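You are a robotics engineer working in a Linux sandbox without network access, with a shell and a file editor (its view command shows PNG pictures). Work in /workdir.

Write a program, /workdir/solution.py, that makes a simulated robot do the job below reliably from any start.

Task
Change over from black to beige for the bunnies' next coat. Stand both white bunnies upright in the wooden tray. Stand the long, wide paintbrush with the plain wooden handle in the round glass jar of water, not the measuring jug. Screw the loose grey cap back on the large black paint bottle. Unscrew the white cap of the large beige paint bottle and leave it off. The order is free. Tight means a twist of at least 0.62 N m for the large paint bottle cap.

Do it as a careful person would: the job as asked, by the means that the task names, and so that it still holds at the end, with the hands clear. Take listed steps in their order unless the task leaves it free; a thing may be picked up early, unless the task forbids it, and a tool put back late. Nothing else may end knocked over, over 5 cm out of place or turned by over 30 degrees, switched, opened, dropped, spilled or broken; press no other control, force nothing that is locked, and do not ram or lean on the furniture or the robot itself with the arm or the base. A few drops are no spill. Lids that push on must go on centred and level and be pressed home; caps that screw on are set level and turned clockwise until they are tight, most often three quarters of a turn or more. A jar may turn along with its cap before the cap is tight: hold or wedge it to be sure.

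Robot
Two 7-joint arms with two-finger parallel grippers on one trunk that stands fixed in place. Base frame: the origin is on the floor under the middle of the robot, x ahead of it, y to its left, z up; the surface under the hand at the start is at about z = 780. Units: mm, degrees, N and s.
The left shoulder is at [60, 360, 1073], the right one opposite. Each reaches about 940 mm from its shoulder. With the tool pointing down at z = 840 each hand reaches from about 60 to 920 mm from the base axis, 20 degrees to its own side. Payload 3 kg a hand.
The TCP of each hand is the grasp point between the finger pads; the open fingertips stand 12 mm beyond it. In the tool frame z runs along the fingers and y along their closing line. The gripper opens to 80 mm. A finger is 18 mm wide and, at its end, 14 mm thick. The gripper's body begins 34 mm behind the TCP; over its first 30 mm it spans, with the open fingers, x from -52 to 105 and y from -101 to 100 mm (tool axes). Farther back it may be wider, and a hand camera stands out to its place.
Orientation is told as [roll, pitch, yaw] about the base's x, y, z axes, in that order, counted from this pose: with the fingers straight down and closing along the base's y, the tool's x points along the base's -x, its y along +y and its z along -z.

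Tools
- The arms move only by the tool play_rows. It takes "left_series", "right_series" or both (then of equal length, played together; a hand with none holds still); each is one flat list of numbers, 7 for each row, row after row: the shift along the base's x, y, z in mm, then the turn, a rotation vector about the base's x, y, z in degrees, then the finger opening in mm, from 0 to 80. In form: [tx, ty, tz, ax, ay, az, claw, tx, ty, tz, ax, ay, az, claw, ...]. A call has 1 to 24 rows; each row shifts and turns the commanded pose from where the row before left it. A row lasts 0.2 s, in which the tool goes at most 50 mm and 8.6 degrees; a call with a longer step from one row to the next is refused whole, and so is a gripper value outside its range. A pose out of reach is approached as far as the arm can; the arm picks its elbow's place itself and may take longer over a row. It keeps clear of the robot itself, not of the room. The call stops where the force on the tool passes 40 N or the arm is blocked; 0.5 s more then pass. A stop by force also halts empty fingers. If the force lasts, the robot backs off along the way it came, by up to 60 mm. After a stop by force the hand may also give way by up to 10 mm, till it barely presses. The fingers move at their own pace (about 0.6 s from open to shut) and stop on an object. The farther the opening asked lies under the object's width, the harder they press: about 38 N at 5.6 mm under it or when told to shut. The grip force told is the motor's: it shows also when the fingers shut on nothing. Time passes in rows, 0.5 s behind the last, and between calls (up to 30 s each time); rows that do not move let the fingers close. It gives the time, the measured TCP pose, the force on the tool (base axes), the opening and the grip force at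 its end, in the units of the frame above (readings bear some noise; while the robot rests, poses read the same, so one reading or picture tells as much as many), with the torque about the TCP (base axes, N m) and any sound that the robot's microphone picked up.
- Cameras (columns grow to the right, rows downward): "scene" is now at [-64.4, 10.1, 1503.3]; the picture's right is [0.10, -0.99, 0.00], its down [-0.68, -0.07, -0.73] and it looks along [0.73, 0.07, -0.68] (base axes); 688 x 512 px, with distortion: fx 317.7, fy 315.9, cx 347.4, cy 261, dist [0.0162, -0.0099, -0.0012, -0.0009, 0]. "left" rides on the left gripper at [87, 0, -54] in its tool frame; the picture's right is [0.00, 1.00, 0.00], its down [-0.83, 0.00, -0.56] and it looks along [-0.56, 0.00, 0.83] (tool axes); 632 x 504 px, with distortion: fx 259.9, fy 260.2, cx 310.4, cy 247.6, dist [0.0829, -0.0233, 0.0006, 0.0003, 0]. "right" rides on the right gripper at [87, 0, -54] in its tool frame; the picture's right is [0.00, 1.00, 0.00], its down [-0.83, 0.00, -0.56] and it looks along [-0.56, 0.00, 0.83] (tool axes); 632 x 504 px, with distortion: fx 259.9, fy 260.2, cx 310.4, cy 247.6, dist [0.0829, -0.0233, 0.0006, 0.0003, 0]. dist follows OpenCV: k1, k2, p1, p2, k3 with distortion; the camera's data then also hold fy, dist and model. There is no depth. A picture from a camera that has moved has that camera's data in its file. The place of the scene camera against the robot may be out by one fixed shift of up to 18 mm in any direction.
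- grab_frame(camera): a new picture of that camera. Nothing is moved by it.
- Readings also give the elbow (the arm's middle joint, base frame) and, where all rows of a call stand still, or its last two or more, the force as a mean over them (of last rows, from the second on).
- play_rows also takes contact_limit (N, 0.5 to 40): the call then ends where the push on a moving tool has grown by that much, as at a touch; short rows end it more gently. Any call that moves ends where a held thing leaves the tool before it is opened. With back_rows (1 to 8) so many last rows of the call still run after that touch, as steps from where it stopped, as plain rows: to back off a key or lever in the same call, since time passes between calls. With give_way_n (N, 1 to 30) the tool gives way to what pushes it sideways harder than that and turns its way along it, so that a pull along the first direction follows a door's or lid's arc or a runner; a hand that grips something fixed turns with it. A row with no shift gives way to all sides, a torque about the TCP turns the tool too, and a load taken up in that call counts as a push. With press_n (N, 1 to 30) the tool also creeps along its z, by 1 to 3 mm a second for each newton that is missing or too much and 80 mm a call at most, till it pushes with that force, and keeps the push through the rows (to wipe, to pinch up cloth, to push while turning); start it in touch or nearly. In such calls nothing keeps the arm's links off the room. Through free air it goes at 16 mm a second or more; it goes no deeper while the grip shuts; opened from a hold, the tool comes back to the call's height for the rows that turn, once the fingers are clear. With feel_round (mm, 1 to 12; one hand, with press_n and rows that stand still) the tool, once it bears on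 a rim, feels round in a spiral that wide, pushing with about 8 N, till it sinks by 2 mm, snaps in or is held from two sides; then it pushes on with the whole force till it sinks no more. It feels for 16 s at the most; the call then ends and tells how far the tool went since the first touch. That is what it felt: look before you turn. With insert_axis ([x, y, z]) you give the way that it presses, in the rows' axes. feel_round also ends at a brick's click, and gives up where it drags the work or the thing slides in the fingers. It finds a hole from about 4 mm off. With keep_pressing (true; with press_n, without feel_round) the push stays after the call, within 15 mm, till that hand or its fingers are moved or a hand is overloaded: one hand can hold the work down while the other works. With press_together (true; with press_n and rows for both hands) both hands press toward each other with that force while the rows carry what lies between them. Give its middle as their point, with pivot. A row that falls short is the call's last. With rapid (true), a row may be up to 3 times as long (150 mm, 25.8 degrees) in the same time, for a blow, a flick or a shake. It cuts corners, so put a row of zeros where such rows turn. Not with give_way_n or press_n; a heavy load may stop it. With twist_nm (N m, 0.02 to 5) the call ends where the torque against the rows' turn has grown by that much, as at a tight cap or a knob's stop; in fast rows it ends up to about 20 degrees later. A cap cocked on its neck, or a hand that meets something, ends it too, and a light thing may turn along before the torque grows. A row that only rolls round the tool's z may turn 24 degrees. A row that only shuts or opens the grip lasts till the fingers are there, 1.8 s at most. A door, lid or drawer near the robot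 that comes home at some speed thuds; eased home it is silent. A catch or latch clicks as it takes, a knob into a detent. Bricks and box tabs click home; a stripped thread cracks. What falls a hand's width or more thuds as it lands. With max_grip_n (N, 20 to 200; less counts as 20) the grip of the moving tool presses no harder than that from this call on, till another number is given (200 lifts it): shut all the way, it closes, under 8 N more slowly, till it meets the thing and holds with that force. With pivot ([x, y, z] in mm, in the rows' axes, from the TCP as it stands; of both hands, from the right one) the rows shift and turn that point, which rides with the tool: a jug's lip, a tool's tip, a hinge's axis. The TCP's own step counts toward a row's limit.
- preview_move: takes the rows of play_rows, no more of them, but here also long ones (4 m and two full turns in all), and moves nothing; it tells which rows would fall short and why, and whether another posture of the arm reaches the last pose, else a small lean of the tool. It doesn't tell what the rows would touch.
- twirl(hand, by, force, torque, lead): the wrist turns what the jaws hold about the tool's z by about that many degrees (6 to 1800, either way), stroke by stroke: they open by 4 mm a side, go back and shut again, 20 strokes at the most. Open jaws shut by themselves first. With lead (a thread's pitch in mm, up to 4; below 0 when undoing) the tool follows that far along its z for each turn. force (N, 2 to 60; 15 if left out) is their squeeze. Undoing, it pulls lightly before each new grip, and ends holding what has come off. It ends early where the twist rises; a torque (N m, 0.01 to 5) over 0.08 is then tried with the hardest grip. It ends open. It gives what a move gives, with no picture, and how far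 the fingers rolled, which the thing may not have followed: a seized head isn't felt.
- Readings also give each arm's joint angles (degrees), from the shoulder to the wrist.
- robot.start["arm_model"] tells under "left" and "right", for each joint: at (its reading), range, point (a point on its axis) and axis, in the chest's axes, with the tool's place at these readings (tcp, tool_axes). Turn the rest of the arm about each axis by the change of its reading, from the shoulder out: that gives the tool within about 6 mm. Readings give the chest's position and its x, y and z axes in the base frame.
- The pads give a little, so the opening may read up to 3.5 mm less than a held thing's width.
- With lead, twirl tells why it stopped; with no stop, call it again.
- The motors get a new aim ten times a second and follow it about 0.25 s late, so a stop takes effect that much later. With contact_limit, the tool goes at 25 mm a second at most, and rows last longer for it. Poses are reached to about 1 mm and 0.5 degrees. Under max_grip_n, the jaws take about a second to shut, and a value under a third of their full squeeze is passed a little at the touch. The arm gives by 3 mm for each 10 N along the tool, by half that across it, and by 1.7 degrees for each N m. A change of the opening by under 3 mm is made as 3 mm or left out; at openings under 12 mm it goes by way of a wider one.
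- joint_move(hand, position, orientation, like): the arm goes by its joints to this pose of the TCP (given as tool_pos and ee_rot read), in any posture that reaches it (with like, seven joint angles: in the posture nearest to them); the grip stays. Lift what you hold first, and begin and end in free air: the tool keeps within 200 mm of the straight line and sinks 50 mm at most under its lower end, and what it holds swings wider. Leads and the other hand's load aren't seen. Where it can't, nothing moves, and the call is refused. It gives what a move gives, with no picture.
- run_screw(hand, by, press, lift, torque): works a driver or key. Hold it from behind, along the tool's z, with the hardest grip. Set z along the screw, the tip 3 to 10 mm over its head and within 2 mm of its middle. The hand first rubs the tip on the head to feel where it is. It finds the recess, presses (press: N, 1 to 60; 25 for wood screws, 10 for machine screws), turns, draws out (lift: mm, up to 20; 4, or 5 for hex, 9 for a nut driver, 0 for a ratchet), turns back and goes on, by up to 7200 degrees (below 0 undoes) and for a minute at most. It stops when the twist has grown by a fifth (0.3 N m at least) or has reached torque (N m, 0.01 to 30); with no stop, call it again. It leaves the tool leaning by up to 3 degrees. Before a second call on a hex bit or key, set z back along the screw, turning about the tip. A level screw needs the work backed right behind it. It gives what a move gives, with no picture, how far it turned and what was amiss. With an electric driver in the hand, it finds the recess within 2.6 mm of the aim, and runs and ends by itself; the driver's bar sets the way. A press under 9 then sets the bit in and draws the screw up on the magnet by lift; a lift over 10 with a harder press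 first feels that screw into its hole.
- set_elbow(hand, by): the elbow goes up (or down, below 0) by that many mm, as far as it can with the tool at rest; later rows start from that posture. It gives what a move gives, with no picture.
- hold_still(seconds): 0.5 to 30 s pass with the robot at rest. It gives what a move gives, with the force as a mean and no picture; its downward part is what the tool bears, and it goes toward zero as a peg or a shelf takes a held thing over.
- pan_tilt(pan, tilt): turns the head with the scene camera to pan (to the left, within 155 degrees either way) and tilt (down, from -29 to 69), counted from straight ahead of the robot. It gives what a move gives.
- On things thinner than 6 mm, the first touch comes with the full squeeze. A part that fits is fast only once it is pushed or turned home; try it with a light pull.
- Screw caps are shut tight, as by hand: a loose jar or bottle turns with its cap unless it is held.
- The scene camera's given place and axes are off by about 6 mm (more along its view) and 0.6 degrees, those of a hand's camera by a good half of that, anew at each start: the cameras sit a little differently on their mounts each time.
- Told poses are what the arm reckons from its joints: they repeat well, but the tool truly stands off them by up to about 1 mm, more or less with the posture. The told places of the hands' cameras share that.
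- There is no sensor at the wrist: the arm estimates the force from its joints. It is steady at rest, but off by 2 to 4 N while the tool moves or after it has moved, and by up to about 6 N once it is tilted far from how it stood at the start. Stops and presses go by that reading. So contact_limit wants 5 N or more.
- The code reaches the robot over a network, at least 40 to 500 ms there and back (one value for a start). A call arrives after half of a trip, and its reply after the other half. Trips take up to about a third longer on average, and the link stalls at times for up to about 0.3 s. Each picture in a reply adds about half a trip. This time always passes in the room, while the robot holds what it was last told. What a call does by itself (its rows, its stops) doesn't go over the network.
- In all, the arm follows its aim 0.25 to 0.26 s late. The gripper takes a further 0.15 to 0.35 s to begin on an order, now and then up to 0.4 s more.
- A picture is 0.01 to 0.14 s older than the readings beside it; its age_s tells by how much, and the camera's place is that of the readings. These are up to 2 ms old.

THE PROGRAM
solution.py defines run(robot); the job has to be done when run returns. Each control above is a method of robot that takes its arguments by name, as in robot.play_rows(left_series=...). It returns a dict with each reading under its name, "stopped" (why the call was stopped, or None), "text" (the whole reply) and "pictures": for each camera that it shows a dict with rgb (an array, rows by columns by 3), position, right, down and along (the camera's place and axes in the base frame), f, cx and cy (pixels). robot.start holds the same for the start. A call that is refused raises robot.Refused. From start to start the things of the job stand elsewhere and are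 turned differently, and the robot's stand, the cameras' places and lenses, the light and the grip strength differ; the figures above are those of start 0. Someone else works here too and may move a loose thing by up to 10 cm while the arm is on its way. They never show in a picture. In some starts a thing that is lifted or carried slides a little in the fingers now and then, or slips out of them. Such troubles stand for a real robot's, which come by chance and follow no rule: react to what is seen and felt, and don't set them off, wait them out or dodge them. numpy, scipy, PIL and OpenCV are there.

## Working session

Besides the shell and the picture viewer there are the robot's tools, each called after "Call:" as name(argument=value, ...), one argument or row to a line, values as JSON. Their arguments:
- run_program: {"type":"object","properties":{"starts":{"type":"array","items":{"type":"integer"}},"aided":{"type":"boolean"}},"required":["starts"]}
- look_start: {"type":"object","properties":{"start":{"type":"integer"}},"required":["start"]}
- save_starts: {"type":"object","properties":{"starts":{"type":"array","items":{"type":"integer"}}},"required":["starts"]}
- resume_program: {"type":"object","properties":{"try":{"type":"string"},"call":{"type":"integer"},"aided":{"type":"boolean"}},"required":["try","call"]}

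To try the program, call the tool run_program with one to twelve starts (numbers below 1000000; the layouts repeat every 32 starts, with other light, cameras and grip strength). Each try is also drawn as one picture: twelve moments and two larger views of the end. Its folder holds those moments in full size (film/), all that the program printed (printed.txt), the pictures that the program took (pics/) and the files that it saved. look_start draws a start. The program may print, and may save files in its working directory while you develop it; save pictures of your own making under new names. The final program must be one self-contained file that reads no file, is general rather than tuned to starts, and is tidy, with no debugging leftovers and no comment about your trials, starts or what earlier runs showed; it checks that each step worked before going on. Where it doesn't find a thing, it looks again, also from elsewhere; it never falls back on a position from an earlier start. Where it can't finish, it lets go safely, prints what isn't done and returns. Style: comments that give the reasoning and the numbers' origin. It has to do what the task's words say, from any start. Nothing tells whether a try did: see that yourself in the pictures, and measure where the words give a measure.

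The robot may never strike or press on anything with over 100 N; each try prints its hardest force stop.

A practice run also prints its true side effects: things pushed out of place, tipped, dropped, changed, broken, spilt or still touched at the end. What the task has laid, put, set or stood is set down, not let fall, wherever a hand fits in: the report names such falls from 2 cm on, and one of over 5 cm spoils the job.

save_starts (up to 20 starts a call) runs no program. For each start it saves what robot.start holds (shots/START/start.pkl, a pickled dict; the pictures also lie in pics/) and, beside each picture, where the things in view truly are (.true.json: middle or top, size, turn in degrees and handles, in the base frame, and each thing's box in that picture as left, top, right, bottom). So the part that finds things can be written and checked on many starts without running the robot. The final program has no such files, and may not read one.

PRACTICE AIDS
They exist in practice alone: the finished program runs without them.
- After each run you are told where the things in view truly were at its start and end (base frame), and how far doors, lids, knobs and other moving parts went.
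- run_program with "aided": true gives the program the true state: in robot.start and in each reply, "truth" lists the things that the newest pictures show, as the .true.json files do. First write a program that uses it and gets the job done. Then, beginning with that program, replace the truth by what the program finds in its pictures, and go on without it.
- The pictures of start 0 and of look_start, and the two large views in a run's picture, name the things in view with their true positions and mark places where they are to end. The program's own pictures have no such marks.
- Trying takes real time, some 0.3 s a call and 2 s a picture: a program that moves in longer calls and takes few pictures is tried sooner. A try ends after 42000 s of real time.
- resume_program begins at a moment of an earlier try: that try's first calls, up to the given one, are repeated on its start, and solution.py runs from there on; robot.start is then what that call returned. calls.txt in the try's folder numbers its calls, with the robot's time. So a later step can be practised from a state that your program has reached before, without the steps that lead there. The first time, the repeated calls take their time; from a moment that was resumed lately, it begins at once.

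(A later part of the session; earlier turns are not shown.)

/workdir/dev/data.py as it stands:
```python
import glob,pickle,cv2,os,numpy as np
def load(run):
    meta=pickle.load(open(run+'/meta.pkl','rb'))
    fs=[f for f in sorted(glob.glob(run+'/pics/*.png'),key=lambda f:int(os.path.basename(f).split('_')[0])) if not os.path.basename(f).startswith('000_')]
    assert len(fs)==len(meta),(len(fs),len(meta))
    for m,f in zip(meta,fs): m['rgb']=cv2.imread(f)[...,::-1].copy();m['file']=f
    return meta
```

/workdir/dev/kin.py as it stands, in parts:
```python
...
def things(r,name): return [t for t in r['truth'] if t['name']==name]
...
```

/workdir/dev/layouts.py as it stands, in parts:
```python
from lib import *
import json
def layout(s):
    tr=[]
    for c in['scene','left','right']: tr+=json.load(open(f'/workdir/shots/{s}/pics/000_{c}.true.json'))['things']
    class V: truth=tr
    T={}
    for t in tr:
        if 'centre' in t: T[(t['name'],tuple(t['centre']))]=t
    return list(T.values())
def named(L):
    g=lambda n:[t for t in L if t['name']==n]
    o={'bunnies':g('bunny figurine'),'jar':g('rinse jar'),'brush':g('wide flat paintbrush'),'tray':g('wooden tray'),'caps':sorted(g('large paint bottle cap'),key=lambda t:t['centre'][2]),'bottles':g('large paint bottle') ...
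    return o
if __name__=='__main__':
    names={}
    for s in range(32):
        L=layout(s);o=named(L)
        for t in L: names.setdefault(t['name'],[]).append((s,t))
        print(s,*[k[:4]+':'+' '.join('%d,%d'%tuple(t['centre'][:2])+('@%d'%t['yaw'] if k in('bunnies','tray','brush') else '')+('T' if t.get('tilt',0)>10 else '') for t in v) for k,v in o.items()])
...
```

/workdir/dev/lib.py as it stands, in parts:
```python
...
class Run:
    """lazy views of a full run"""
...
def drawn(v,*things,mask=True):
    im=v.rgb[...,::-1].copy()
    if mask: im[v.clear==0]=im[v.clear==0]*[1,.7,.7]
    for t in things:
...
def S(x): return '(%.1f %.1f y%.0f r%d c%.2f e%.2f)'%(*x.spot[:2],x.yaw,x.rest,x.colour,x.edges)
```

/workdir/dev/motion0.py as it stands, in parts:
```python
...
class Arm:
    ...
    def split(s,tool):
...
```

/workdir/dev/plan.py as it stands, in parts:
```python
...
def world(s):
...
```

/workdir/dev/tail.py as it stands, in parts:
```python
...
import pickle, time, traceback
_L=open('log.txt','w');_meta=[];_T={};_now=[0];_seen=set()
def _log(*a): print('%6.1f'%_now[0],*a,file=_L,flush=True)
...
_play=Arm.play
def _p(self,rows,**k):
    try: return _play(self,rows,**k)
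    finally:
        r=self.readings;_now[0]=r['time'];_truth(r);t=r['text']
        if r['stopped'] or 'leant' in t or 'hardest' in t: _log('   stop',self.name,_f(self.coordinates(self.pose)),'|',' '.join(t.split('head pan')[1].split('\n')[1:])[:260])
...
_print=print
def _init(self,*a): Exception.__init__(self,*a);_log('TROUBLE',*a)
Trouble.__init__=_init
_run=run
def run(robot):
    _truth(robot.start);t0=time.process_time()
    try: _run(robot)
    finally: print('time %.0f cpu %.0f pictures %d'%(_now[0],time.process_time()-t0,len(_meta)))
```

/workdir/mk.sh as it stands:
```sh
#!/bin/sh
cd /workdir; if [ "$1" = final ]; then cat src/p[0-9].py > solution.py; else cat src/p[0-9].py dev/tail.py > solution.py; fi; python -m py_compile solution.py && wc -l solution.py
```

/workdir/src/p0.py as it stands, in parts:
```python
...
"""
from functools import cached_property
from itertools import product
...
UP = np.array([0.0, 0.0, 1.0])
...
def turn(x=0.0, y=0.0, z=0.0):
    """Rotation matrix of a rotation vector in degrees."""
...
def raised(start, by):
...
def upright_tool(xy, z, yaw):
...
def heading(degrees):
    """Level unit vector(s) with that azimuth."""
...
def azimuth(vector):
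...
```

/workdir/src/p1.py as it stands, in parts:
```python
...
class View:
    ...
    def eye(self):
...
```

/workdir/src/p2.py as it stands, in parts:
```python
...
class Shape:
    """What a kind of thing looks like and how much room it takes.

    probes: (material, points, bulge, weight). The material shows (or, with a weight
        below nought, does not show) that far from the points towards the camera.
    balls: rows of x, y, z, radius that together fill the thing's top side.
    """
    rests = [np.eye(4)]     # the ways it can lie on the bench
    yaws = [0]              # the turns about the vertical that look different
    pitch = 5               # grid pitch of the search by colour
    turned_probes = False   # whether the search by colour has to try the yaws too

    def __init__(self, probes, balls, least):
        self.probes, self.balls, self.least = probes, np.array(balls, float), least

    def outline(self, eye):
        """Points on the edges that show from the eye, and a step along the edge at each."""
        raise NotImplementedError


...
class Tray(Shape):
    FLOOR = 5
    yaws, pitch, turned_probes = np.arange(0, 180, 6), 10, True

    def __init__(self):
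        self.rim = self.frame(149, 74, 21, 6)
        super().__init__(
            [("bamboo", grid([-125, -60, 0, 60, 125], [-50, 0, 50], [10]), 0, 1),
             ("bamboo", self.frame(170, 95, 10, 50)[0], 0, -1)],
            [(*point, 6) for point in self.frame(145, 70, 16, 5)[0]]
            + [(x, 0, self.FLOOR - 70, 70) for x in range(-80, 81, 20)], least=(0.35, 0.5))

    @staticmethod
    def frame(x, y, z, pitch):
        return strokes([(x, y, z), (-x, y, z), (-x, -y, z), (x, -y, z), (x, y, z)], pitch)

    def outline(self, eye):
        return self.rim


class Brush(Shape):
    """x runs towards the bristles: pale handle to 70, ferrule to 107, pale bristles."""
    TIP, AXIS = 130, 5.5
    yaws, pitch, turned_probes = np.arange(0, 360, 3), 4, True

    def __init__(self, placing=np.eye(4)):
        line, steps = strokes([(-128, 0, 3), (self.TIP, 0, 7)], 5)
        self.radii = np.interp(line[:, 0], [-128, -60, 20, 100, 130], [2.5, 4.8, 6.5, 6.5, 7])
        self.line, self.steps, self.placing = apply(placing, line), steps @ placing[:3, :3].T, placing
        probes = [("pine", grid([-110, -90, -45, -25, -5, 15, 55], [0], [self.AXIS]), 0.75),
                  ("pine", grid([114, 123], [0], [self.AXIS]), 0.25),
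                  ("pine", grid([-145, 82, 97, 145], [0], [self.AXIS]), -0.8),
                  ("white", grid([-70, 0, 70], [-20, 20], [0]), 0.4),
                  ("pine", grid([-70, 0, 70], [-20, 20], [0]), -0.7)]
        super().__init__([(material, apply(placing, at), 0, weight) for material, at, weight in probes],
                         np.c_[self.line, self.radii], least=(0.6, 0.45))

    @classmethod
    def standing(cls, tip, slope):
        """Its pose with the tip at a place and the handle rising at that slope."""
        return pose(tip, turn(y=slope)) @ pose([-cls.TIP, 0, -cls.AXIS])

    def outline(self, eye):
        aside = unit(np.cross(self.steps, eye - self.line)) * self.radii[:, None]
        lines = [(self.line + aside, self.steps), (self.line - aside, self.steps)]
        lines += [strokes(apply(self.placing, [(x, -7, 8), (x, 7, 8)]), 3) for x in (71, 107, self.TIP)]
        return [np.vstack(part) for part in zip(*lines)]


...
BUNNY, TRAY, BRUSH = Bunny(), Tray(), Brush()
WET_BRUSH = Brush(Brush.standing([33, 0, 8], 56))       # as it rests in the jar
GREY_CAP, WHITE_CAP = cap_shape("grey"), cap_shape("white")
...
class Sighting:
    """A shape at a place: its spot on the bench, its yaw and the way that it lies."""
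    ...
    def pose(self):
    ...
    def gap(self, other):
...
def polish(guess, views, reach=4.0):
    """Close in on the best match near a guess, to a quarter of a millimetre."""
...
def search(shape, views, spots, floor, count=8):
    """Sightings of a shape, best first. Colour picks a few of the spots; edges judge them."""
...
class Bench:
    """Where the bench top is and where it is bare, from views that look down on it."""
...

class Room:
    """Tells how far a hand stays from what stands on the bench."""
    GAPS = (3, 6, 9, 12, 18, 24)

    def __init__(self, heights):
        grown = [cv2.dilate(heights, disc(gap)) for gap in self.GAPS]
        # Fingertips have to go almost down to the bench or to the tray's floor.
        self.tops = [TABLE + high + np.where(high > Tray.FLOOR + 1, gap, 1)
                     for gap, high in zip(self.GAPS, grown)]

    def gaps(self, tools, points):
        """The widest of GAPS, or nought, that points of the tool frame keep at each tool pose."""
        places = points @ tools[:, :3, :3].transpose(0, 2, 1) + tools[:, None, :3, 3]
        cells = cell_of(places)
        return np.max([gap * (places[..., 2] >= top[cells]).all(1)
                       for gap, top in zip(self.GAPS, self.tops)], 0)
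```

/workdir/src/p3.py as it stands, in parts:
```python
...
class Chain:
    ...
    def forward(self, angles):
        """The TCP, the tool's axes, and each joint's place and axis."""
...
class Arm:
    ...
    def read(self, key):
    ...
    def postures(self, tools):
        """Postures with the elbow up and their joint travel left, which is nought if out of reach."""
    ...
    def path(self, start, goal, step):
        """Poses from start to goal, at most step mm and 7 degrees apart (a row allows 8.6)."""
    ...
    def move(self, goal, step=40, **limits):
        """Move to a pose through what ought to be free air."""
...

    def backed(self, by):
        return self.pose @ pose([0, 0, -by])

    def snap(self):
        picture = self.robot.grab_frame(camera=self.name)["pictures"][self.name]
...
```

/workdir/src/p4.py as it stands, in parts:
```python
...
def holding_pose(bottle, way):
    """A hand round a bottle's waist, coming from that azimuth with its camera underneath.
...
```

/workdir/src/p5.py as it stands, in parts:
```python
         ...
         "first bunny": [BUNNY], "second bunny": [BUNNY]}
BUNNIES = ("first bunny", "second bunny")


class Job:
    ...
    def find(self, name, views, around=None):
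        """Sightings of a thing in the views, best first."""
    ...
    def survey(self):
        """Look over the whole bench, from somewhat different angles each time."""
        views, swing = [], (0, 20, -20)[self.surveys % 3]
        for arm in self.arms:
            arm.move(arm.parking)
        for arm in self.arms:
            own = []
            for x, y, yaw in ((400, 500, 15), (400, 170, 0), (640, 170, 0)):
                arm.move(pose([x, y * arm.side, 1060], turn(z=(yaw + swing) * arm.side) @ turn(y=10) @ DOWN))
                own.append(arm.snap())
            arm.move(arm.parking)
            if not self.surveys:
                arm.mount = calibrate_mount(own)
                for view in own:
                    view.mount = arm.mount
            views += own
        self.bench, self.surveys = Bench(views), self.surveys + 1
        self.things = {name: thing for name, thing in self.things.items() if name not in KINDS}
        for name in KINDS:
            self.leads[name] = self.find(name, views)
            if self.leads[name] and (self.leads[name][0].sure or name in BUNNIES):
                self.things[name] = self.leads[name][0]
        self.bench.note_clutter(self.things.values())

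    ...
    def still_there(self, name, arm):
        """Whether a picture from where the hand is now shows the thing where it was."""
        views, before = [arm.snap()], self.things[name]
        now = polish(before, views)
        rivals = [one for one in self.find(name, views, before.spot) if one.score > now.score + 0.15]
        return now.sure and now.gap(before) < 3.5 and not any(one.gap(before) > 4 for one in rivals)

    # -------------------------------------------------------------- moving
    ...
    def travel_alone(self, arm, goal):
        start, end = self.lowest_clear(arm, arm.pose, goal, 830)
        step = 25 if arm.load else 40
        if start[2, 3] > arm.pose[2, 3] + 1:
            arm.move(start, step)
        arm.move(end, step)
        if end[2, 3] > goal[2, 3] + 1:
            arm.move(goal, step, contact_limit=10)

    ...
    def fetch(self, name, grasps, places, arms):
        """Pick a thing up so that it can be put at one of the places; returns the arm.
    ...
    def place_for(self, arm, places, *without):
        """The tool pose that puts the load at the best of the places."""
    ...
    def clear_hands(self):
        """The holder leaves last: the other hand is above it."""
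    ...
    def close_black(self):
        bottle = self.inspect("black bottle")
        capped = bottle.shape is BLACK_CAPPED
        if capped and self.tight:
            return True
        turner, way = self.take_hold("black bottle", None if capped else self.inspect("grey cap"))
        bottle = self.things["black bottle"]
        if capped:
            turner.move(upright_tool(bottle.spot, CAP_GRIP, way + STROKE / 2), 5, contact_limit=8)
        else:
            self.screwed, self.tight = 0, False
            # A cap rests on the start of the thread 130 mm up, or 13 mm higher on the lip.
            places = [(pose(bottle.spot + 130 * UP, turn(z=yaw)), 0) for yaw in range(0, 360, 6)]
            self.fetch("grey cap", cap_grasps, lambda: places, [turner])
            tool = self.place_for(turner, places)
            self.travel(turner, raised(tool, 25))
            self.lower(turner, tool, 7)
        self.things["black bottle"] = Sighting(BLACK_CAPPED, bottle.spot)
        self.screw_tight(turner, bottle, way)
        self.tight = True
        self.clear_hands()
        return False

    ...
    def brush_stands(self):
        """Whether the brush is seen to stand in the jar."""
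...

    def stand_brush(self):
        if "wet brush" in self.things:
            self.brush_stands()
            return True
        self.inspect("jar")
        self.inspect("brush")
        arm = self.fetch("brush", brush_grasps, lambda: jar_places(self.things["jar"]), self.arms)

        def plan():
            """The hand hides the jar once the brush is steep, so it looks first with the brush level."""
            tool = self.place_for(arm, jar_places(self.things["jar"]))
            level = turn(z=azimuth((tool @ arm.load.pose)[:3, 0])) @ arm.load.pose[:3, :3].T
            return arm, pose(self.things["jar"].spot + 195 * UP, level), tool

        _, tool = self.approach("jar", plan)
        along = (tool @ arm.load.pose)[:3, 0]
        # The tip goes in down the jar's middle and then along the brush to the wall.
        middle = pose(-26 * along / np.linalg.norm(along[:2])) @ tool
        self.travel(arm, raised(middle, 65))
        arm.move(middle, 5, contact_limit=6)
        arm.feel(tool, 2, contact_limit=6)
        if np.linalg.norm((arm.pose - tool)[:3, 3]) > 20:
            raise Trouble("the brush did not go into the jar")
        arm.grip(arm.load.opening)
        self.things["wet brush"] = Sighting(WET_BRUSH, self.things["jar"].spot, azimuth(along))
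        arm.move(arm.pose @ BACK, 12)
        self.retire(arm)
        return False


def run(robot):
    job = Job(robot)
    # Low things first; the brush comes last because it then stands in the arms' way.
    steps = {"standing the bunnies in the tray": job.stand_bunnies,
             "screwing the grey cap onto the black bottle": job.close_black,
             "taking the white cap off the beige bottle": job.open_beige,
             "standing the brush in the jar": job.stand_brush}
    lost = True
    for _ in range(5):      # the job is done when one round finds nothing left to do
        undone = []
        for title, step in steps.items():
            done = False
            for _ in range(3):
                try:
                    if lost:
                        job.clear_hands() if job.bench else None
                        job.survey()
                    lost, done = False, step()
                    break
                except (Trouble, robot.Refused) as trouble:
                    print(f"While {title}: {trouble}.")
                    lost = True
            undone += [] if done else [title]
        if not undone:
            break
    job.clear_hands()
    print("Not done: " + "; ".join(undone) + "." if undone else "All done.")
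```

Call:
run_program(
  starts=[13],
  aided=true,
)

```text
start 13: the program ran to its end; ended at 138 s after 40 calls; force stops 0; side effects: none; picture: runs/012_start13/film.png
truly, at the start (base frame, mm): bunny figurine middle [701.0, 228.0, 810.0], turned 145.0 degrees; wooden tray top [383.0, 430.0, 785.0], turned -104.0 degrees; bunny figurine middle [599.0, 133.0, 810.0], turned -153.0 degrees; wide flat paintbrush middle [585.0, -256.0, 785.0], turned 82.0 degrees; rinse jar middle [351.0, -361.0, 828.0], turned 75.0 degrees; large paint bottle middle [627.0, -48.0, 851.0], turned -113.0 degrees; large paint bottle middle [516.0, 126.0, 851.0], turned 108.0 degrees; large paint bottle cap middle [516.0, 126.0, 919.0], turned 108.0 degrees; paint cup middle [675.0, -270.0, 798.0], turned -90.0 degrees; paint cup middle [695.0, -195.0, 798.0], turned -90.0 degrees; small paint bottle cap middle [860.0, -315.0, 865.0], turned -76.0 degrees; paint cup middle [713.0, -118.0, 798.0], turned -90.0 degrees; small paint bottle cap middle [868.0, -383.0, 865.0], turned -91.0 degrees; small paint bottle middle [860.0, -315.0, 823.0], turned -76.0 degrees; wooden stir stick middle [775.0, -350.0, 781.0], turned -86.0 degrees; large paint bottle cap middle [470.0, -150.0, 792.0], turned -90.0 degrees
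truly, at the end (base frame, mm): bunny figurine middle [701.0, 228.0, 810.0], turned 145.0 degrees; wooden tray top [383.0, 430.0, 785.0], turned -104.0 degrees; bunny figurine middle [599.0, 133.0, 810.0], turned -153.0 degrees; wide flat paintbrush middle [585.0, -256.0, 785.0], turned 82.0 degrees; rinse jar middle [351.0, -361.0, 828.0], turned 75.0 degrees; large paint bottle middle [627.0, -48.0, 851.0], turned -113.0 degrees; large paint bottle middle [516.0, 126.0, 851.0], turned 108.0 degrees; wooden tray middle [383.0, 430.0, 791.0], turned -104.0 degrees; paint cup middle [675.0, -270.0, 798.0], turned -90.0 degrees; paint cup middle [695.0, -195.0, 798.0], turned -90.0 degrees; small paint bottle cap middle [860.0, -315.0, 865.0], turned -76.0 degrees; banding wheel plate middle [650.0, 495.0, 820.0], turned to 0.0 degrees (shut 0.0, open 360.0); paint cup middle [713.0, -118.0, 798.0], turned -90.0 degrees; small paint bottle cap middle [868.0, -383.0, 865.0], turned -91.0 degrees; banding wheel middle [650.0, 495.0, 797.0], turned -90.0 degrees; small paint bottle middle [860.0, -315.0, 823.0], turned -76.0 degrees
truly, parts that move: banding wheel plate turns from 0 (shut) to 360 (open) degrees: 0 at the start, 0 to 0 on the way, 0 at the end
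ht_joint angles: [7.6, 8.9, 5.0, 99.3, -0.8, 71.8, 12.8]
right_elbow: [187.8, -336.0, 1373.0]
chest position: [0.1, -0.3, 1073.1]
chest axes: [[1.0, 0.0, 0.0], [0.0, 1.0, 0.0002], [0.0, -0.0002, 1.0]]
head pan, tilt: [9.9, 47.5]
drifted t 77.0 q [-132.8  -27.8  138.4   98.8   20.7   61.4  -68.4] el [ 236.9  249.1 1324. ] tcp [ 699.5  229.9 1000.1] [ -0.1   0.  -67.2]
near t 80.1 q [-144.6   51.7  129.   159.9  -42.4   65.6   18.6] el [ -79.   537.1 1309. ] tcp [ 378.4  445.2 1000.1] [ 0.3 -0.1  0.1]
set_elbow near t 81.5 q [-162.6   40.5  146.   161.8  -26.2   56.3    5.5] el [ -72.1  450.1 1358. ] tcp [ 378.4  445.2 1000.1] [ 0.3 -0.1  0.1]
 [0.02, 0.26, 0.07]
right_opening: 80.0
right_grip_force: 0.1
right_joint angles: [7.6, 8.9, 5.0, 99.3, -0.8, 71.8, 12.8]
right_elbow: [188.1, -336.2, 1371.9]
chest position: [0.1, -0.3, 1073.1]
chest axes: [[1.0, -0.0001, 0.0], [0.0001, 1.0, 0.0001], [0.0, -0.0001, 1.0]]
head pan, tilt: [9.9, 47.5]
drifted t 110.4 q [-132.4  -28.4  137.7   98.3   21.3   62.   -68.6] el [ 239.1  247.  1321.9] tcp [700.3 230.  999.6] [ -0.3   0.2 -67. ]
mid t 113.5 q [-116.1   12.8  124.1  137.9  -14.1   50.2   17.7] el [ 110.   412.8 1391. ] tcp [ 530.2  299.9 1000.3] [ 0.2 -0.1 -0.1]
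set_elbow mid t 115.2 q [-151.4    7.7  158.9  138.2   -3.9   49.    10.1] el [ 104.1  370.  1395.9] tcp [ 530.3  300.3 1000.1] [ 0.2 -0.1 -0.1]
orque: [-0.17, 0.12, -0.02]
right_opening: 80.0
right_grip_force: 0.0
right_joint angles: [7.6, 8.9, 5.0, 99.3, -0.8, 71.8, 12.8]
right_elbow: [187.9, -335.9, 1371.9]
chest position: [0.1, 0.0, 1073.1]
chest axes: [[1.0, 0.0, 0.0], [0.0, 1.0, -0.0001], [0.0, 0.0001, 1.0]]
head pan, tilt: [9.9, 47.5]
drifted t 129.3 q [-133.1  -27.9  138.6   98.5   20.7   61.7  -68.1] el [ 237.8  249.1 1323.1] tcp [ 700.   229.9 1000. ] [ -0.3   0.1 -66.8]
park t 132.7 q [-145.5   50.6  129.9  148.7  -38.4   73.1    9.8] el [ -78.   530.9 1315.1] tcp [ 399.7  500.2 1060.6] [ 0.1 -0.3 -0.1]
[-2.23965189e+01 -3.15003027e+01 -2.66216804e-03  1.51214944e+02
  2.19645066e-03  6.02905897e+01 -2.23984724e+01]
joint_move t 137.7 q [-22.5 -31.5   0.3 151.2  -0.2  60.4 -22.3] el [ -27.9  323.  1384.9] tcp [ 399.6  499.6 1060.1] [ 0.3  0.2 -0.1]
[0.04, 0.12, -0.01]
right_opening: 80.0
right_grip_force: 0.0
right_joint angles: [7.6, 8.9, 5.0, 99.3, -0.8, 71.8, 12.8]
right_elbow: [187.9, -336.1, 1372.0]
chest position: [0.0, -0.1, 1073.1]
chest axes: [[1.0, 0.0001, 0.0001], [-0.0001, 1.0, 0.0], [-0.0001, 0.0, 1.0]]
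head pan, tilt: [9.9, 47.5]
```

```bash
cd /workdir && grep -E "^(park|drifted|near|mid|set_elbow|joint_move)" runs/012_start13/printed.txt
```

```text
park t 2.6 q [ -8.1 -32.5 -13.6 151.2  -8.3  60.7 -15.5] el [ -44.   364.9 1383. ] tcp [ 399.2  500.5 1059.6] [ 0.  -0.1  0. ]
drifted t 46.3 q [-132.7  -27.8  138.3   98.9   20.6   61.3  -68.4] el [ 237.2  249.  1324. ] tcp [699.8 229.9 999.7] [  0.1   0.1 -67.2]
set_elbow far t 47.5 q [-140.   -25.2  147.2   99.2   15.3   60.1  -65.1] el [ 240.2  267.  1329. ] tcp [ 699.8  229.5 1000.2] [  0.1   0.1 -67.2]
drifted t 77.0 q [-132.8  -27.8  138.4   98.8   20.7   61.4  -68.4] el [ 236.9  249.1 1324. ] tcp [ 699.5  229.9 1000.1] [ -0.1   0.  -67.2]
near t 80.1 q [-144.6   51.7  129.   159.9  -42.4   65.6   18.6] el [ -79.   537.1 1309. ] tcp [ 378.4  445.2 1000.1] [ 0.3 -0.1  0.1]
set_elbow near t 81.5 q [-162.6   40.5  146.   161.8  -26.2   56.3    5.5] el [ -72.1  450.1 1358. ] tcp [ 378.4  445.2 1000.1] [ 0.3 -0.1  0.1]
drifted t 110.4 q [-132.4  -28.4  137.7   98.3   21.3   62.   -68.6] el [ 239.1  247.  1321.9] tcp [700.3 230.  999.6] [ -0.3   0.2 -67. ]
mid t 113.5 q [-116.1   12.8  124.1  137.9  -14.1   50.2   17.7] el [ 110.   412.8 1391. ] tcp [ 530.2  299.9 1000.3] [ 0.2 -0.1 -0.1]
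set_elbow mid t 115.2 q [-151.4    7.7  158.9  138.2   -3.9   49.    10.1] el [ 104.1  370.  1395.9] tcp [ 530.3  300.3 1000.1] [ 0.2 -0.1 -0.1]
drifted t 129.3 q [-133.1  -27.9  138.6   98.5   20.7   61.7  -68.1] el [ 237.8  249.1 1323.1] tcp [ 700.   229.9 1000. ] [ -0.3   0.1 -66.8]
park t 132.7 q [-145.5   50.6  129.9  148.7  -38.4   73.1    9.8] el [ -78.   530.9 1315.1] tcp [ 399.7  500.2 1060.6] [ 0.1 -0.3 -0.1]
joint_move t 137.7 q [-22.5 -31.5   0.3 151.2  -0.2  60.4 -22.3] el [ -27.9  323.  1384.9] tcp [ 399.6  499.6 1060.1] [ 0.3  0.2 -0.1]
```

```bash
cd /workdir && cat > /tmp/t.py <<'EOF'
import sys;sys.path.insert(0,'/workdir/dev')
from plan import *
arms,W,C=world(13);a=arms[0]
for tool in [upright_tool([378,446],970,0),upright_tool([700,230],970,-60),upright_tool([530,300],900,30),a.parking,raised(holding_pose(W['beige'],85)@BACK,150),raised(holding_pose(W['black'],60)@BACK,150)]:
    q0=a.postures(tool[None])[0][0];print('q0',q0.round())
    for d in (20,35,50,70):
        q=q0.copy()
        for k in range(d):  # walk in the nullspace
            tcp,ta,P,A=a.chain.forward(q[None]);J=np.concatenate([np.cross(A,tcp[:,None]-P)/300,A],2)[0].T
            n=np.linalg.svd(J)[2][-1];n*=np.sign(n[2]);q=q+n/abs(n).max()
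        qs=np.linspace(q,q0,21);tcp,ta,_,_=a.chain.forward(qs);dv=tcp-tool[:3,3]
        print('  ',d,q.round(),'dev',np.abs(dv).max(0).round(1),'sink',dv[:,2].min().round(1))
EOF
python /tmp/t.py
```

```text
q0 [-15. -31.   0. 165.   0.  46. -15.]
   20 [-33. -32.  20. 165.  15.  47. -26.] dev [0.2 0.  2.2] sink -0.5
   35 [-47. -36.  35. 164.  26.  50. -35.] dev [0.5 0.3 7.8] sink -1.0
   50 [-61. -43.  50. 163.  39.  56. -45.] dev [ 0.5  1.6 20.2] sink -1.8
   70 [-77. -62.  65. 160.  57.  72. -58.] dev [ 4.3  9.7 51.5] sink -3.1
q0 [ 11.  24.  -0. 101.   0.  55. -49.]
   20 [ -6.  25.  20. 101. -10.  56. -42.] dev [0.8 0.1 3.4] sink -3.4
   35 [-19.  28.  35. 101. -19.  57. -37.] dev [ 3.2  1.  12.1] sink -12.1
   50 [-31.  34.  50. 100. -29.  60. -31.] dev [ 9.   4.4 29.5] sink -29.5
   70 [-43.  48.  70.  98. -48.  69. -21.] dev [29.4 20.3 73.9] sink -73.9
q0 [  8.   4.  -1. 142.   0.  33.  37.]
   20 [-12.   4.  19. 142.  -3.  33.  39.] dev [0.2 0.  0.5] sink -0.5
   35 [-27.   5.  34. 142.  -5.  34.  41.] dev [0.7 0.2 1.9] sink -1.9
   50 [-42.   6.  49. 142.  -9.  34.  43.] dev [1.9 0.7 5. ] sink -5.0
   70 [-62.  11.  68. 142. -19.  35.  51.] dev [ 7.3  2.7 18.3] sink -18.3
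q0 [-22. -32.  -0. 151.   0.  60. -22.]
   20 [-42. -33.  19. 151.  12.  61. -32.] dev [0.4 0.3 2.6] sink -0.6
   35 [-57. -37.  33. 150.  21.  64. -40.] dev [1.5 1.3 9.4] sink -1.2
   50 [-72. -44.  45. 149.  32.  69. -49.] dev [ 4.2  4.3 23. ] sink -2.0
   70 [-91. -63.  57. 147.  49.  83. -64.] dev [15.3 16.1 56.8] sink -3.5
q0 [  5.   1.  -5. 135.  72.  79.  45.]
   20 [-15.   1.  15. 135.  72.  79.  45.] dev [0.  0.  0.1] sink -0.1
   35 [-30.   1.  30. 135.  72.  79.  45.] dev [0.  0.  0.3] sink -0.3
   50 [-45.   1.  45. 135.  72.  79.  45.] dev [0.1 0.  0.8] sink -0.8
   70 [-65.   2.  65. 135.  71.  78.  45.] dev [0.2 0.1 2.8] sink -2.8
q0 [10. 40.  7. 79. 62. 91. 59.]
   20 [-3. 42. 27. 80. 51. 84. 63.] dev [0.8 0.2 4.8] sink -4.8
   35 [-13.  46.  42.  81.  41.  79.  67.] dev [ 3.9  1.6 17.3] sink -17.3
   50 [-22.  54.  57.  82.  28.  74.  73.] dev [12.   6.  40.9] sink -40.9
   70 [-30.  67.  73.  83.   8.  70.  83.] dev [35.1 19.5 84.5] sink -84.5
```

```bash
cd /workdir && grep -n "TROUBLE" runs/011_start1/log.txt | cut -c1-150 | head -30; grep -n "held" runs/011_start*/log.txt | cut -c1-220 | head -20
```

```text
76: 177.6 TROUBLE the tray is not where it seemed to be
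152: 384.6 TROUBLE the tray is not where it seemed to be
178: 488.0 TROUBLE the left hand did not get to its goal: it fell short
275: 788.5 TROUBLE no good hold on the grey cap was found
317: 942.2 TROUBLE the load did not touch down where it should
417:1302.6 TROUBLE no good hold on the grey cap was found
442:1414.2 TROUBLE the left hand did not get to its goal: stopped in row 12 (left hand): the force on the tool changed by as much as was asked (hand o
462:1513.5 TROUBLE the right hand did not get to its goal: it fell short
482:1607.2 TROUBLE the right hand did not get to its goal: it fell short
588:1901.1 TROUBLE the tray is not where it seemed to be
658:2109.3 TROUBLE the tray is not where it seemed to be
732:2316.5 TROUBLE the tray is not where it seemed to be
770:2466.1 TROUBLE the right hand did not get to its goal: it fell short
865:2782.7 TROUBLE no good hold on the grey cap was found
959:3084.9 TROUBLE no good hold on the grey cap was found
979:3177.2 TROUBLE the right hand did not get to its goal: it fell short
999:3268.1 TROUBLE the right hand did not get to its goal: it fell short
1019:3358.3 TROUBLE the right hand did not get to its goal: it fell short
1092:3557.9 TROUBLE the tray is not where it seemed to be
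1166:3759.4 TROUBLE the tray is not where it seemed to be
1239:3961.6 TROUBLE the tray is not where it seemed to be
1300:4167.8 TROUBLE the right hand did not get to its goal: stopped in row 5 (right hand): the held thing left the tool; the commanded pose is now the
1301:4167.8 TROUBLE the load slipped out of the right hand
1340:4319.2 TROUBLE the load slipped out of the right hand
1362:4419.2 TROUBLE the right hand did not get to its goal: it fell short
1382:4511.3 TROUBLE the right hand did not get to its goal: it fell short
1402:4603.3 TROUBLE the right hand did not get to its goal: it fell short
1441:4735.5 TROUBLE the load slipped out of the left hand
1588:5183.6 TROUBLE no good hold on the grey cap was found
1625:5332.8 TROUBLE the right hand did not get to its goal: it fell short
runs/011_start1/log.txt:206: 594.9 held BLACK_OPEN(628 -148 780 y0 r0 c0.77 e1.33) err 0.5 0.5 75.0 q -112 -71 122 84 128 97 57 ik 15 54 20 82 71 56 52
runs/011_start1/log.txt:303: 906.6 held BLACK_OPEN(627 -148 780 y0 r0 c0.73 e1.37) err 0.2 0.0 52.5 q -130 -79 128 53 115 108 58 ik 22 68 11 54 58 84 59
runs/011_start1/log.txt:349:1073.7 held BLACK_OPEN(626 -147 780 y0 r0 c0.70 e1.36) err 0.2 0.8 52.5 q -130 -79 126 53 116 109 58 ik 22 68 11 54 58 84 59
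runs/011_start1/log.txt:440:1410.5 held BEIGE_CAPPED(338 20 780 y0 r0 c0.49 e0.75) err -0.2 -1.5 -67.5 q -38 48 71 145 66 28 29 ik 32 16 2 144 93 67 22
runs/011_start1/log.txt:764:2445.5 held BLACK_OPEN(626 -147 780 y0 r0 c0.75 e1.37) err -0.5 0.2 67.5 q -118 -72 125 76 122 101 56 ik 18 57 16 76 66 65 54
runs/011_start1/log.txt:798:2590.2 held BLACK_OPEN(625 -146 780 y0 r0 c0.75 e1.33) err 0.0 0.5 67.5 q -117 -72 124 77 122 101 56 ik 18 56 16 76 66 65 54
runs/011_start1/log.txt:893:2896.1 held BLACK_OPEN(624 -146 780 y0 r0 c0.75 e1.33) err 0.2 0.0 75.0 q -111 -71 121 85 128 97 57 ik 15 53 20 84 71 56 51
runs/011_start1/log.txt:1271:4088.2 held BLACK_OPEN(624 -146 780 y0 r0 c0.74 e1.31) err 0.5 0.2 82.5 q -10 68 58 92 41 28 60 ik 12 51 26 89 78 47 47
runs/011_start1/log.txt:1299:4167.8    stop right 550.5 -250.4 877.4 -0.2 0.1 0.0 12.0 | stopped in row 5 (right hand): the held thing left the tool; the commanded pose is now the measured one
runs/011_start1/log.txt:1300:4167.8 TROUBLE the right hand did not get to its goal: stopped in row 5 (right hand): the held thing left the tool; the commanded pose is now the measured one
runs/011_start1/log.txt:1330:4290.8 held BLACK_OPEN(625 -146 780 y0 r0 c0.72 e1.38) err -0.2 0.8 52.5 q 2 79 52 57 18 73 70 ik 22 68 11 55 58 84 59
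runs/011_start1/log.txt:1342:4321.9    stop right 524.6 -299.6 824.9 -0.2 0.2 0.0 12.2 | stopped in row 3 (right hand): the held thing left the tool; the commanded pose is now the measured one
runs/011_start1/log.txt:1443:4737.9    stop left 493.0 257.0 878.5 2.6 12.4 -0.0 -190.8 | stopped in row 9 (left hand): the held thing left the tool; the commanded pose is now the measured one
runs/011_start1/log.txt:1520:4995.0 held BLACK_OPEN(624 -146 780 y0 r0 c0.76 e1.36) err 0.5 0.0 82.5 q -16 77 66 94 20 23 73 ik 12 51 25 89 77 47 48
runs/011_start1/log.txt:1616:5296.8 held BLACK_OPEN(625 -146 780 y0 r0 c0.76 e1.27) err -0.2 -0.2 82.5 q -11 69 59 92 37 27 63 ik 13 51 25 89 77 47 48
runs/011_start1/log.txt:1656:5464.0 held BLACK_OPEN(625 -146 780 y0 r0 c0.76 e1.30) err 0.0 -0.2 82.5 q -11 70 59 93 37 27 63 ik 13 51 25 89 77 47 48
runs/011_start1/log.txt:1689:5618.1 held BEIGE_CAPPED(341 20 780 y0 r0 c0.81 e0.76) err -1.0 0.5 67.5 q -53 63 74 153 32 19 50 ik 29 15 -1 147 89 70 20
runs/011_start1/log.txt:1783:5972.8 held BLACK_OPEN(624 -146 780 y0 r0 c0.76 e1.31) err -0.2 0.0 82.5 q 31 48 0 89 93 59 46 ik 13 51 25 89 77 47 47
runs/011_start1/log.txt:1880:6321.6 held BLACK_OPEN(625 -146 780 y0 r0 c0.76 e1.30) err 0.0 0.2 82.5 q 25 48 8 89 89 56 46 ik 12 51 25 89 77 47 47
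runs/011_start1/log.txt:1975:6626.4 held BLACK_OPEN(625 -146 780 y0 r0 c0.76 e1.30) err -0.2 0.2 82.5 q 23 49 11 88 86 54 47 ik 13 51 25 89 77 47 48
```

```bash
cd /workdir && grep -h "wet " runs/011_start*/log.txt | cut -c1-150; cat > /tmp/t.py <<'EOF'
import sys;sys.path.insert(0,'/workdir/dev')
from lib import *
import re
R=Run('011_start1')
L=open(R.run+'/log.txt').read().split('\n')
ims=[]
for i,l in enumerate(L):
    if ' wet ' in l:
        k=int(re.search(r'v(\d+)\+',[x for x in L[i-3:i] if 'find jar' in x][-1]).group(1));m=re.search(r'WET_BRUSH\((\S+) (\S+) (\S+) y(\S+)',l)
        t=Sighting(WET_BRUSH,[float(m.group(j)) for j in(1,2,3)],float(m.group(4)))
        ims=[drawn(v,t) for v in R[k:k+3]];print(k,[x for x in R[k].truth if 'brush' in x['name']]);break
cv2.imwrite('v/a.png',np.hstack(ims))
EOF
python /tmp/t.py
```

```text
3425.1 wet False WET_BRUSH(332 -252 780 y358 r0 c0.59 e1.22) err -0.5 0.0
4669.5 wet False WET_BRUSH(332 -252 780 y358 r0 c0.59 e1.24) err -0.5 0.2
5876.0 wet True WET_BRUSH(333 -252 780 y357 r0 c0.61 e1.23) err -0.2 -0.2
6961.2 wet True WET_BRUSH(333 -252 780 y357 r0 c0.64 e1.19) err 0.0 -0.2
388 [{'name': 'wide flat paintbrush', 'centre': [295.0, -250.0, 892.0], 'size': [259.0, 15.0, 13.0], 'yaw': -2.0, 'tilt': 56, 'foot_top_z': [782.0, 1003.0]}]
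```

View /workdir/v/a.png

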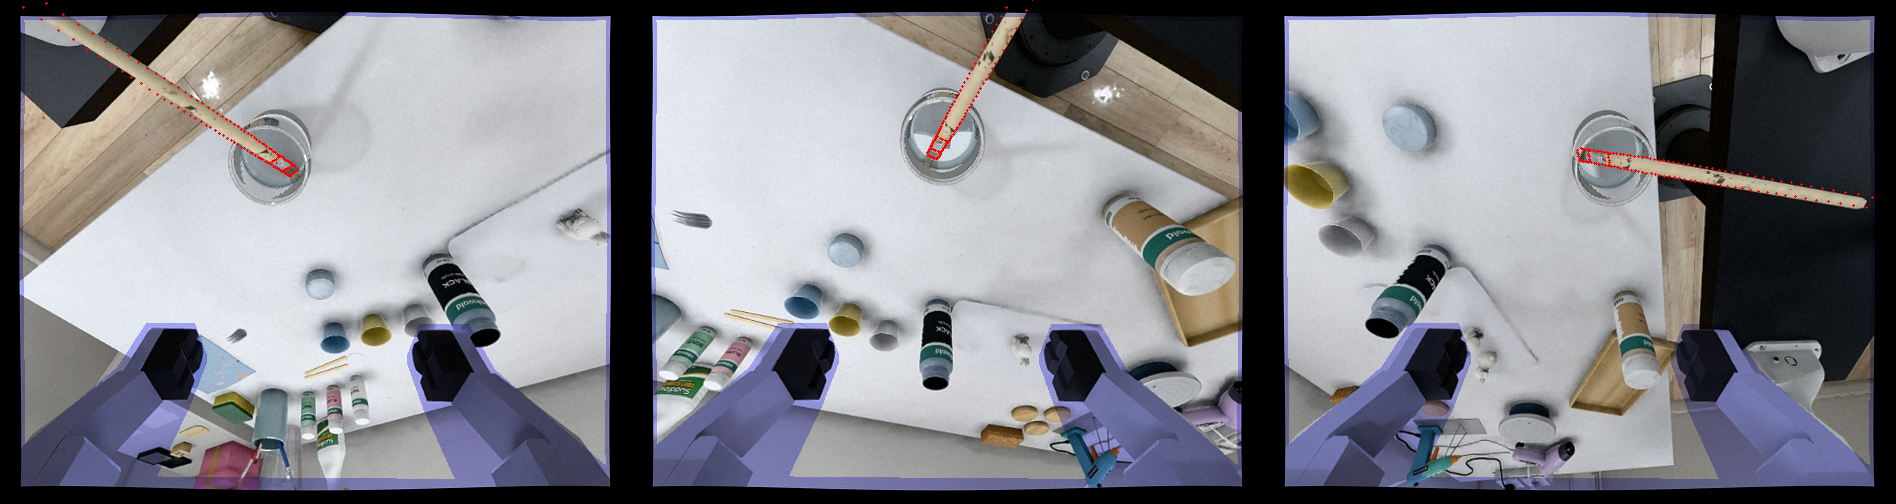

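```bash
cd /workdir && python - <<'EOF'
import re
def sub(f,a,b,n=1):
    s=open(f).read();assert s.count(a)>=1,(f,a);open(f,'w').write(s.replace(a,b) if n==0 else s.replace(a,b,n))
sub('src/p2.py','''    turned_probes = False   # whether the search by colour has to try the yaws too
''','''    turned_probes = False   # whether the search by colour has to try the yaws too
    play = 3.5              # how far two sightings of it may differ if it has not moved
''')
sub('src/p2.py','''    yaws, pitch, turned_probes = np.arange(0, 180, 6), 10, True
''','''    yaws, pitch, turned_probes = np.arange(0, 180, 6), 10, True
    play = 12       # the outline may settle on the inner or the outer edge of the rim
''')
sub('src/p2.py','''    yaws, pitch, turned_probes = np.arange(0, 360, 3), 4, True

    def __init__(self, placing=np.eye(4)):
''','''    yaws, pitch, turned_probes = np.arange(0, 360, 3), 4, True
    play = 12       # along its length there is little to go by

    def __init__(self, placing=np.eye(4), least=(0.6, 0.45)):
''')
sub('src/p2.py','np.c_[self.line, self.radii], least=(0.6, 0.45))','np.c_[self.line, self.radii], least)')
sub('src/p2.py','WET_BRUSH = Brush(Brush.standing([33, 0, 8], 56))       # as it rests in the jar','WET_BRUSH = Brush(Brush.standing([33, 0, 8], 56), least=(0.25, 0.6))    # as it rests in the jar')
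sub('src/p2.py','\n\n\n\n\nclass Room','\n\n\nclass Room')
sub('src/p3.py','''    def backed(self, by):
        return self.pose @ pose([0, 0, -by])

''','''    def straighten(self):
        """Bring the spare joint back, for under rows it drifts from move to move.

        In stages of 22 degrees the tool strays by no more than 5 mm meanwhile.
        """
        now, (best, margin) = self.read("joint angles"), self.postures(self.pose[None])
        place, off = (self.read("tool_pos").tolist(), self.read("ee_rot").tolist()), np.abs(best - now).max()
        if off > 15 and margin[0]:
            with suppress(self.robot.Refused):      # the arm then goes on as it is
                for like in np.linspace(now, best[0], int(np.ceil(off / 22)) + 1)[1:]:
                    self.readings = self.robot.joint_move(
                        hand=self.name, position=place[0], orientation=place[1], like=like.tolist())

''')
sub('src/p0.py','from functools import','from contextlib import suppress\nfrom functools import')
sub('src/p5.py','''        now = polish(before, views)
        rivals = [one for one in self.find(name, views, before.spot) if one.score > now.score + 0.15]
        return now.sure and now.gap(before) < 3.5 and not any(one.gap(before) > 4 for one in rivals)
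''','''        now, shape = polish(before, views), before.shape
        rivals = [one.edges for one in self.find(name, views, before.spot) if one.gap(before) > shape.play]
        return now.gap(before) < shape.play and now.edges > max([shape.least[1], *rivals])
''')
sub('src/p5.py','''        arm.move(end, step)
        if end''','''        arm.move(end, step)
        arm.straighten()
        if end''')
sub('src/p5.py','''            # A cap rests on the start of the thread 130 mm up, or 13 mm higher on the lip.
            places = [(pose(bottle.spot + 130 * UP, turn(z=yaw)), 0) for yaw in range(0, 360, 6)]
            self.fetch("grey cap", cap_grasps, lambda: places, [turner])
            tool = self.place_for(turner, places)
''','''            above = [(pose(bottle.spot + 220 * UP, turn(z=yaw)), 0) for yaw in range(0, 360, 30)]
            self.fetch("grey cap", cap_grasps, lambda: above, [turner])
            # A cap rests on the start of the thread 130 mm up, or 13 mm higher on the lip.
            held = np.linalg.inv(turner.load.pose)
            tool = pose(bottle.spot + 130 * UP, turn(z=way - azimuth(held[:3, 1]) + 90)) @ held
''')
s=open('src/p5.py').read()
a=s.index('    def stand_brush(self):');s=s.replace('''        if "wet brush" in self.things:
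            self.brush_stands()
            return True
''','''        if "wet brush" in self.things and self.brush_stands():
            return True
        self.things.pop("wet brush", None)
''')
s=s[:s.index('def run(robot):')]+'''def run(robot):
    job = Job(robot)
    # Low things first; the brush comes last because it then stands in the arms' way.
    steps = {"standing the bunnies in the tray": job.stand_bunnies,
             "screwing the grey cap onto the black bottle": job.close_black,
             "taking the white cap off the beige bottle": job.open_beige,
             "standing the brush in the jar": job.stand_brush}
    tries, undone, lost = dict.fromkeys(steps, TRIES), list(steps), True
    while any(tries[title] for title in undone):
        for title in filter(tries.get, undone[:]):
            try:
                if lost:
                    job.survey()
                lost, done = False, steps[title]()
            except (Trouble, robot.Refused) as trouble:
                print(f"While {title}: {trouble}.")
                lost, done = True, False
            tries[title] -= not done
            undone = [one for one in steps if one != title and one in undone] if done else list(steps)
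            if lost:
                break
    with suppress(Trouble, robot.Refused):
        job.clear_hands()
    print("Not done: " + "; ".join(undone) + "." if undone else "All done.")
'''
open('src/p5.py','w').write(s)
EOF
```

```text
(no output)
```

```bash
cd /workdir && python - <<'EOF'
s=open('src/p5.py').read()
s=s[:s.index('    tries, undone, lost = dict')]+'''    queue, undone, tries, lost = list(steps), [], dict.fromkeys(steps, 0), True
    while queue:
        title = queue.pop(0)
        try:
            if lost:
                job.survey()
            lost = False
            if steps[title]():
                continue
            queue.append(title)     # it counts as done only once a fresh look has shown that
        except (Trouble, robot.Refused) as trouble:
            print(f"While {title}: {trouble}.")
            queue.insert(0, title)
            lost = True
        tries[title] += 1
        if tries[title] == TRIES:
            queue.remove(title)
            undone.append(title)
    with suppress(Trouble, robot.Refused):
        job.clear_hands()
    print("Not done: " + "; ".join(undone) + "." if undone else "All done.")
'''
s=s.replace('''BUNNIES = ("first bunny", "second bunny")
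''','''BUNNIES = ("first bunny", "second bunny")
TRIES = 6       # how often a step is begun before it is given up
''')
s=s.replace('''        for arm in self.arms:
            arm.move(arm.parking)
        for arm in self.arms:
            own = []''','''        if self.bench:
            self.clear_hands()
        for arm in self.arms:
            arm.move(arm.parking)
            arm.straighten()
        for arm in self.arms:
            own = []''')
open('src/p5.py','w').write(s)
s=open('dev/tail.py').read()
s=s.replace('''def _init(self,*a): Exception.__init__(self,*a);_log('TROUBLE',*a)
''','''class _Cap(BaseException): pass
_nt=[0]
def _init(self,*a):
    Exception.__init__(self,*a);_log('TROUBLE',*a);_nt[0]+=1
    if _nt[0]>=_MAXT: raise _Cap()
''')
s=s.replace('''    try: _run(robot)
''','''    try: _run(robot)
    except _Cap: print('DEV CAP')
''')
s=s.replace("_L=open(","_MAXT,_MAXS=2,1000\n_L=open(")
s=s.replace('''    try: return _play(self,rows,**k)
''','''    if _now[0]>_MAXS: raise _Cap()
    try: return _play(self,rows,**k)
''')
open('dev/tail.py','w').write(s)
EOF
./mk.sh
cat > /tmp/t.py <<'EOF'
import sys;sys.path.insert(0,'/workdir/dev')
from lib import *
import re
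rng=np.random.default_rng(0)
SH={k:v for k,v in globals().items() if isinstance(v,Shape)}
for run in('011_start1','011_start13'):
    R=Run(run);L=open(R.run+'/log.txt').read().split('\n')
    job=Job.__new__(Job);job.things={};job.bench=Bench(R[0:6]);last={};cnt={}
    for i,l in enumerate(L):
        m=re.search(r'inspect (.*) ([A-Z_]+)\((\S+) (\S+) (\S+) y(\S+) r(\d)',l)
        if m: last[m.group(1)]=Sighting(SH[m.group(2)],[float(m.group(j)) for j in(3,4,5)],float(m.group(6)),int(m.group(7)))
        m=re.search(r'still (.*) (True|False)',l)
        if m:
            n=m.group(1);cnt[n]=cnt.get(n,0)+1
            if cnt[n]>4: continue
            k=int(re.search(r'v(\d+)\+',L[i-1]).group(1));v=R[k]
            class A: snap=staticmethod(lambda:v)
            t=last[n];job.things={n:t};ok=job.still_there(n,A);now=polish(t,[v]);wrong=[]
            for d in (15,25,40,60,80,100):
                w=rng.uniform(0,360);job.things={n:Sighting(t.shape,t.spot+d*heading(w),t.yaw,t.rest)}
                if job.still_there(n,A): wrong.append((d,round((w-t.yaw)%180)))
            print(n,ok,S(now),'missed',wrong,flush=True)
EOF
timeout 570 python /tmp/t.py
```

```text
1492 solution.py
second bunny True (655.8 127.0 y224 r0 c0.68 e0.68) missed []
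tray True (381.8 261.8 y59 r0 c0.09 e1.27) missed [(15, 160), (25, 25)]
tray True (381.8 261.5 y59 r0 c0.18 e1.26) missed [(15, 70), (60, 4)]
tray True (382.0 261.2 y59 r0 c0.17 e1.27) missed []
second bunny True (656.5 127.8 y224 r0 c0.66 e0.73) missed []
tray True (382.0 261.5 y59 r0 c0.15 e1.27) missed [(15, 9), (40, 170)]
black bottle True (627.2 -148.2 y0 r0 c0.79 e1.80) missed []
grey cap True (470.0 -250.0 y0 r0 c0.76 e0.98) missed []
grey cap True (499.5 -174.0 y0 r0 c0.51 e0.90) missed []
grey cap True (500.5 -174.0 y0 r0 c0.57 e0.90) missed []
grey cap True (500.2 -175.0 y0 r0 c0.52 e0.87) missed []
black bottle True (627.0 -148.0 y0 r0 c0.78 e1.81) missed []
black bottle True (627.0 -148.5 y0 r0 c0.79 e1.80) missed []
beige bottle True (337.8 22.8 y0 r0 c0.71 e1.35) missed []
beige bottle True (337.8 21.0 y0 r0 c0.39 e1.46) missed []
beige bottle True (337.8 21.2 y0 r0 c0.45 e1.37) missed []
brush True (585.2 -354.8 y82 r0 c1.09 e1.08) missed [(15, 152)]
brush True (586.0 -353.8 y82 r0 c1.12 e1.03) missed []
jar True (332.8 -252.0 y0 r0 c0.37 e0.95) missed []
second bunny True (652.5 124.2 y219 r0 c0.61 e0.72) missed []
second bunny True (653.2 127.0 y220 r0 c0.63 e0.76) missed []
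black bottle True (626.2 -147.8 y0 r0 c0.76 e1.87) missed []
beige bottle True (339.0 21.0 y0 r0 c0.44 e1.38) missed []
first bunny True (655.0 128.2 y219 r0 c0.61 e0.67) missed []
first bunny True (655.0 127.2 y219 r0 c0.61 e0.70) missed []
first bunny True (653.2 46.8 y22 r0 c0.76 e1.11) missed []
first bunny True (600.5 132.8 y214 r0 c0.72 e0.83) missed []
tray True (382.2 430.2 y76 r0 c0.55 e1.01) missed []
second bunny True (701.0 228.2 y149 r0 c0.83 e0.87) missed []
tray True (382.8 429.5 y76 r0 c0.17 e1.00) missed [(15, 61)]
tray True (382.5 429.8 y76 r0 c0.18 e1.01) missed [(15, 54), (80, 1)]
tray True (382.5 429.8 y76 r0 c0.24 e1.05) missed [(15, 66)]
second bunny True (701.8 227.2 y147 r0 c0.79 e0.90) missed []
second bunny True (702.8 228.2 y146 r0 c0.77 e0.91) missed []
black bottle True (628.0 -48.2 y0 r0 c0.82 e1.68) missed []
grey cap True (470.8 -150.2 y0 r0 c0.87 e1.09) missed []
grey cap True (525.5 -199.0 y0 r0 c0.89 e0.94) missed []
grey cap True (524.8 -200.0 y0 r0 c0.92 e0.95) missed []
grey cap True (526.2 -200.2 y0 r0 c0.88 e0.90) missed []
black bottle True (627.8 -48.2 y0 r0 c0.82 e1.73) missed []
black bottle True (627.5 -47.5 y0 r0 c0.51 e1.62) missed []
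beige bottle True (516.2 126.2 y0 r0 c0.57 e1.23) missed []
beige bottle True (516.5 126.0 y0 r0 c0.56 e1.24) missed []
beige bottle True (516.2 126.2 y0 r0 c0.55 e1.21) missed []
brush True (585.5 -252.5 y82 r0 c1.01 e1.14) missed []
jar True (351.8 -361.5 y0 r0 c0.46 e1.03) missed []
second bunny True (700.8 229.0 y143 r0 c0.81 e0.89) missed []
black bottle True (627.5 -48.0 y0 r0 c0.81 e1.74) missed []
```

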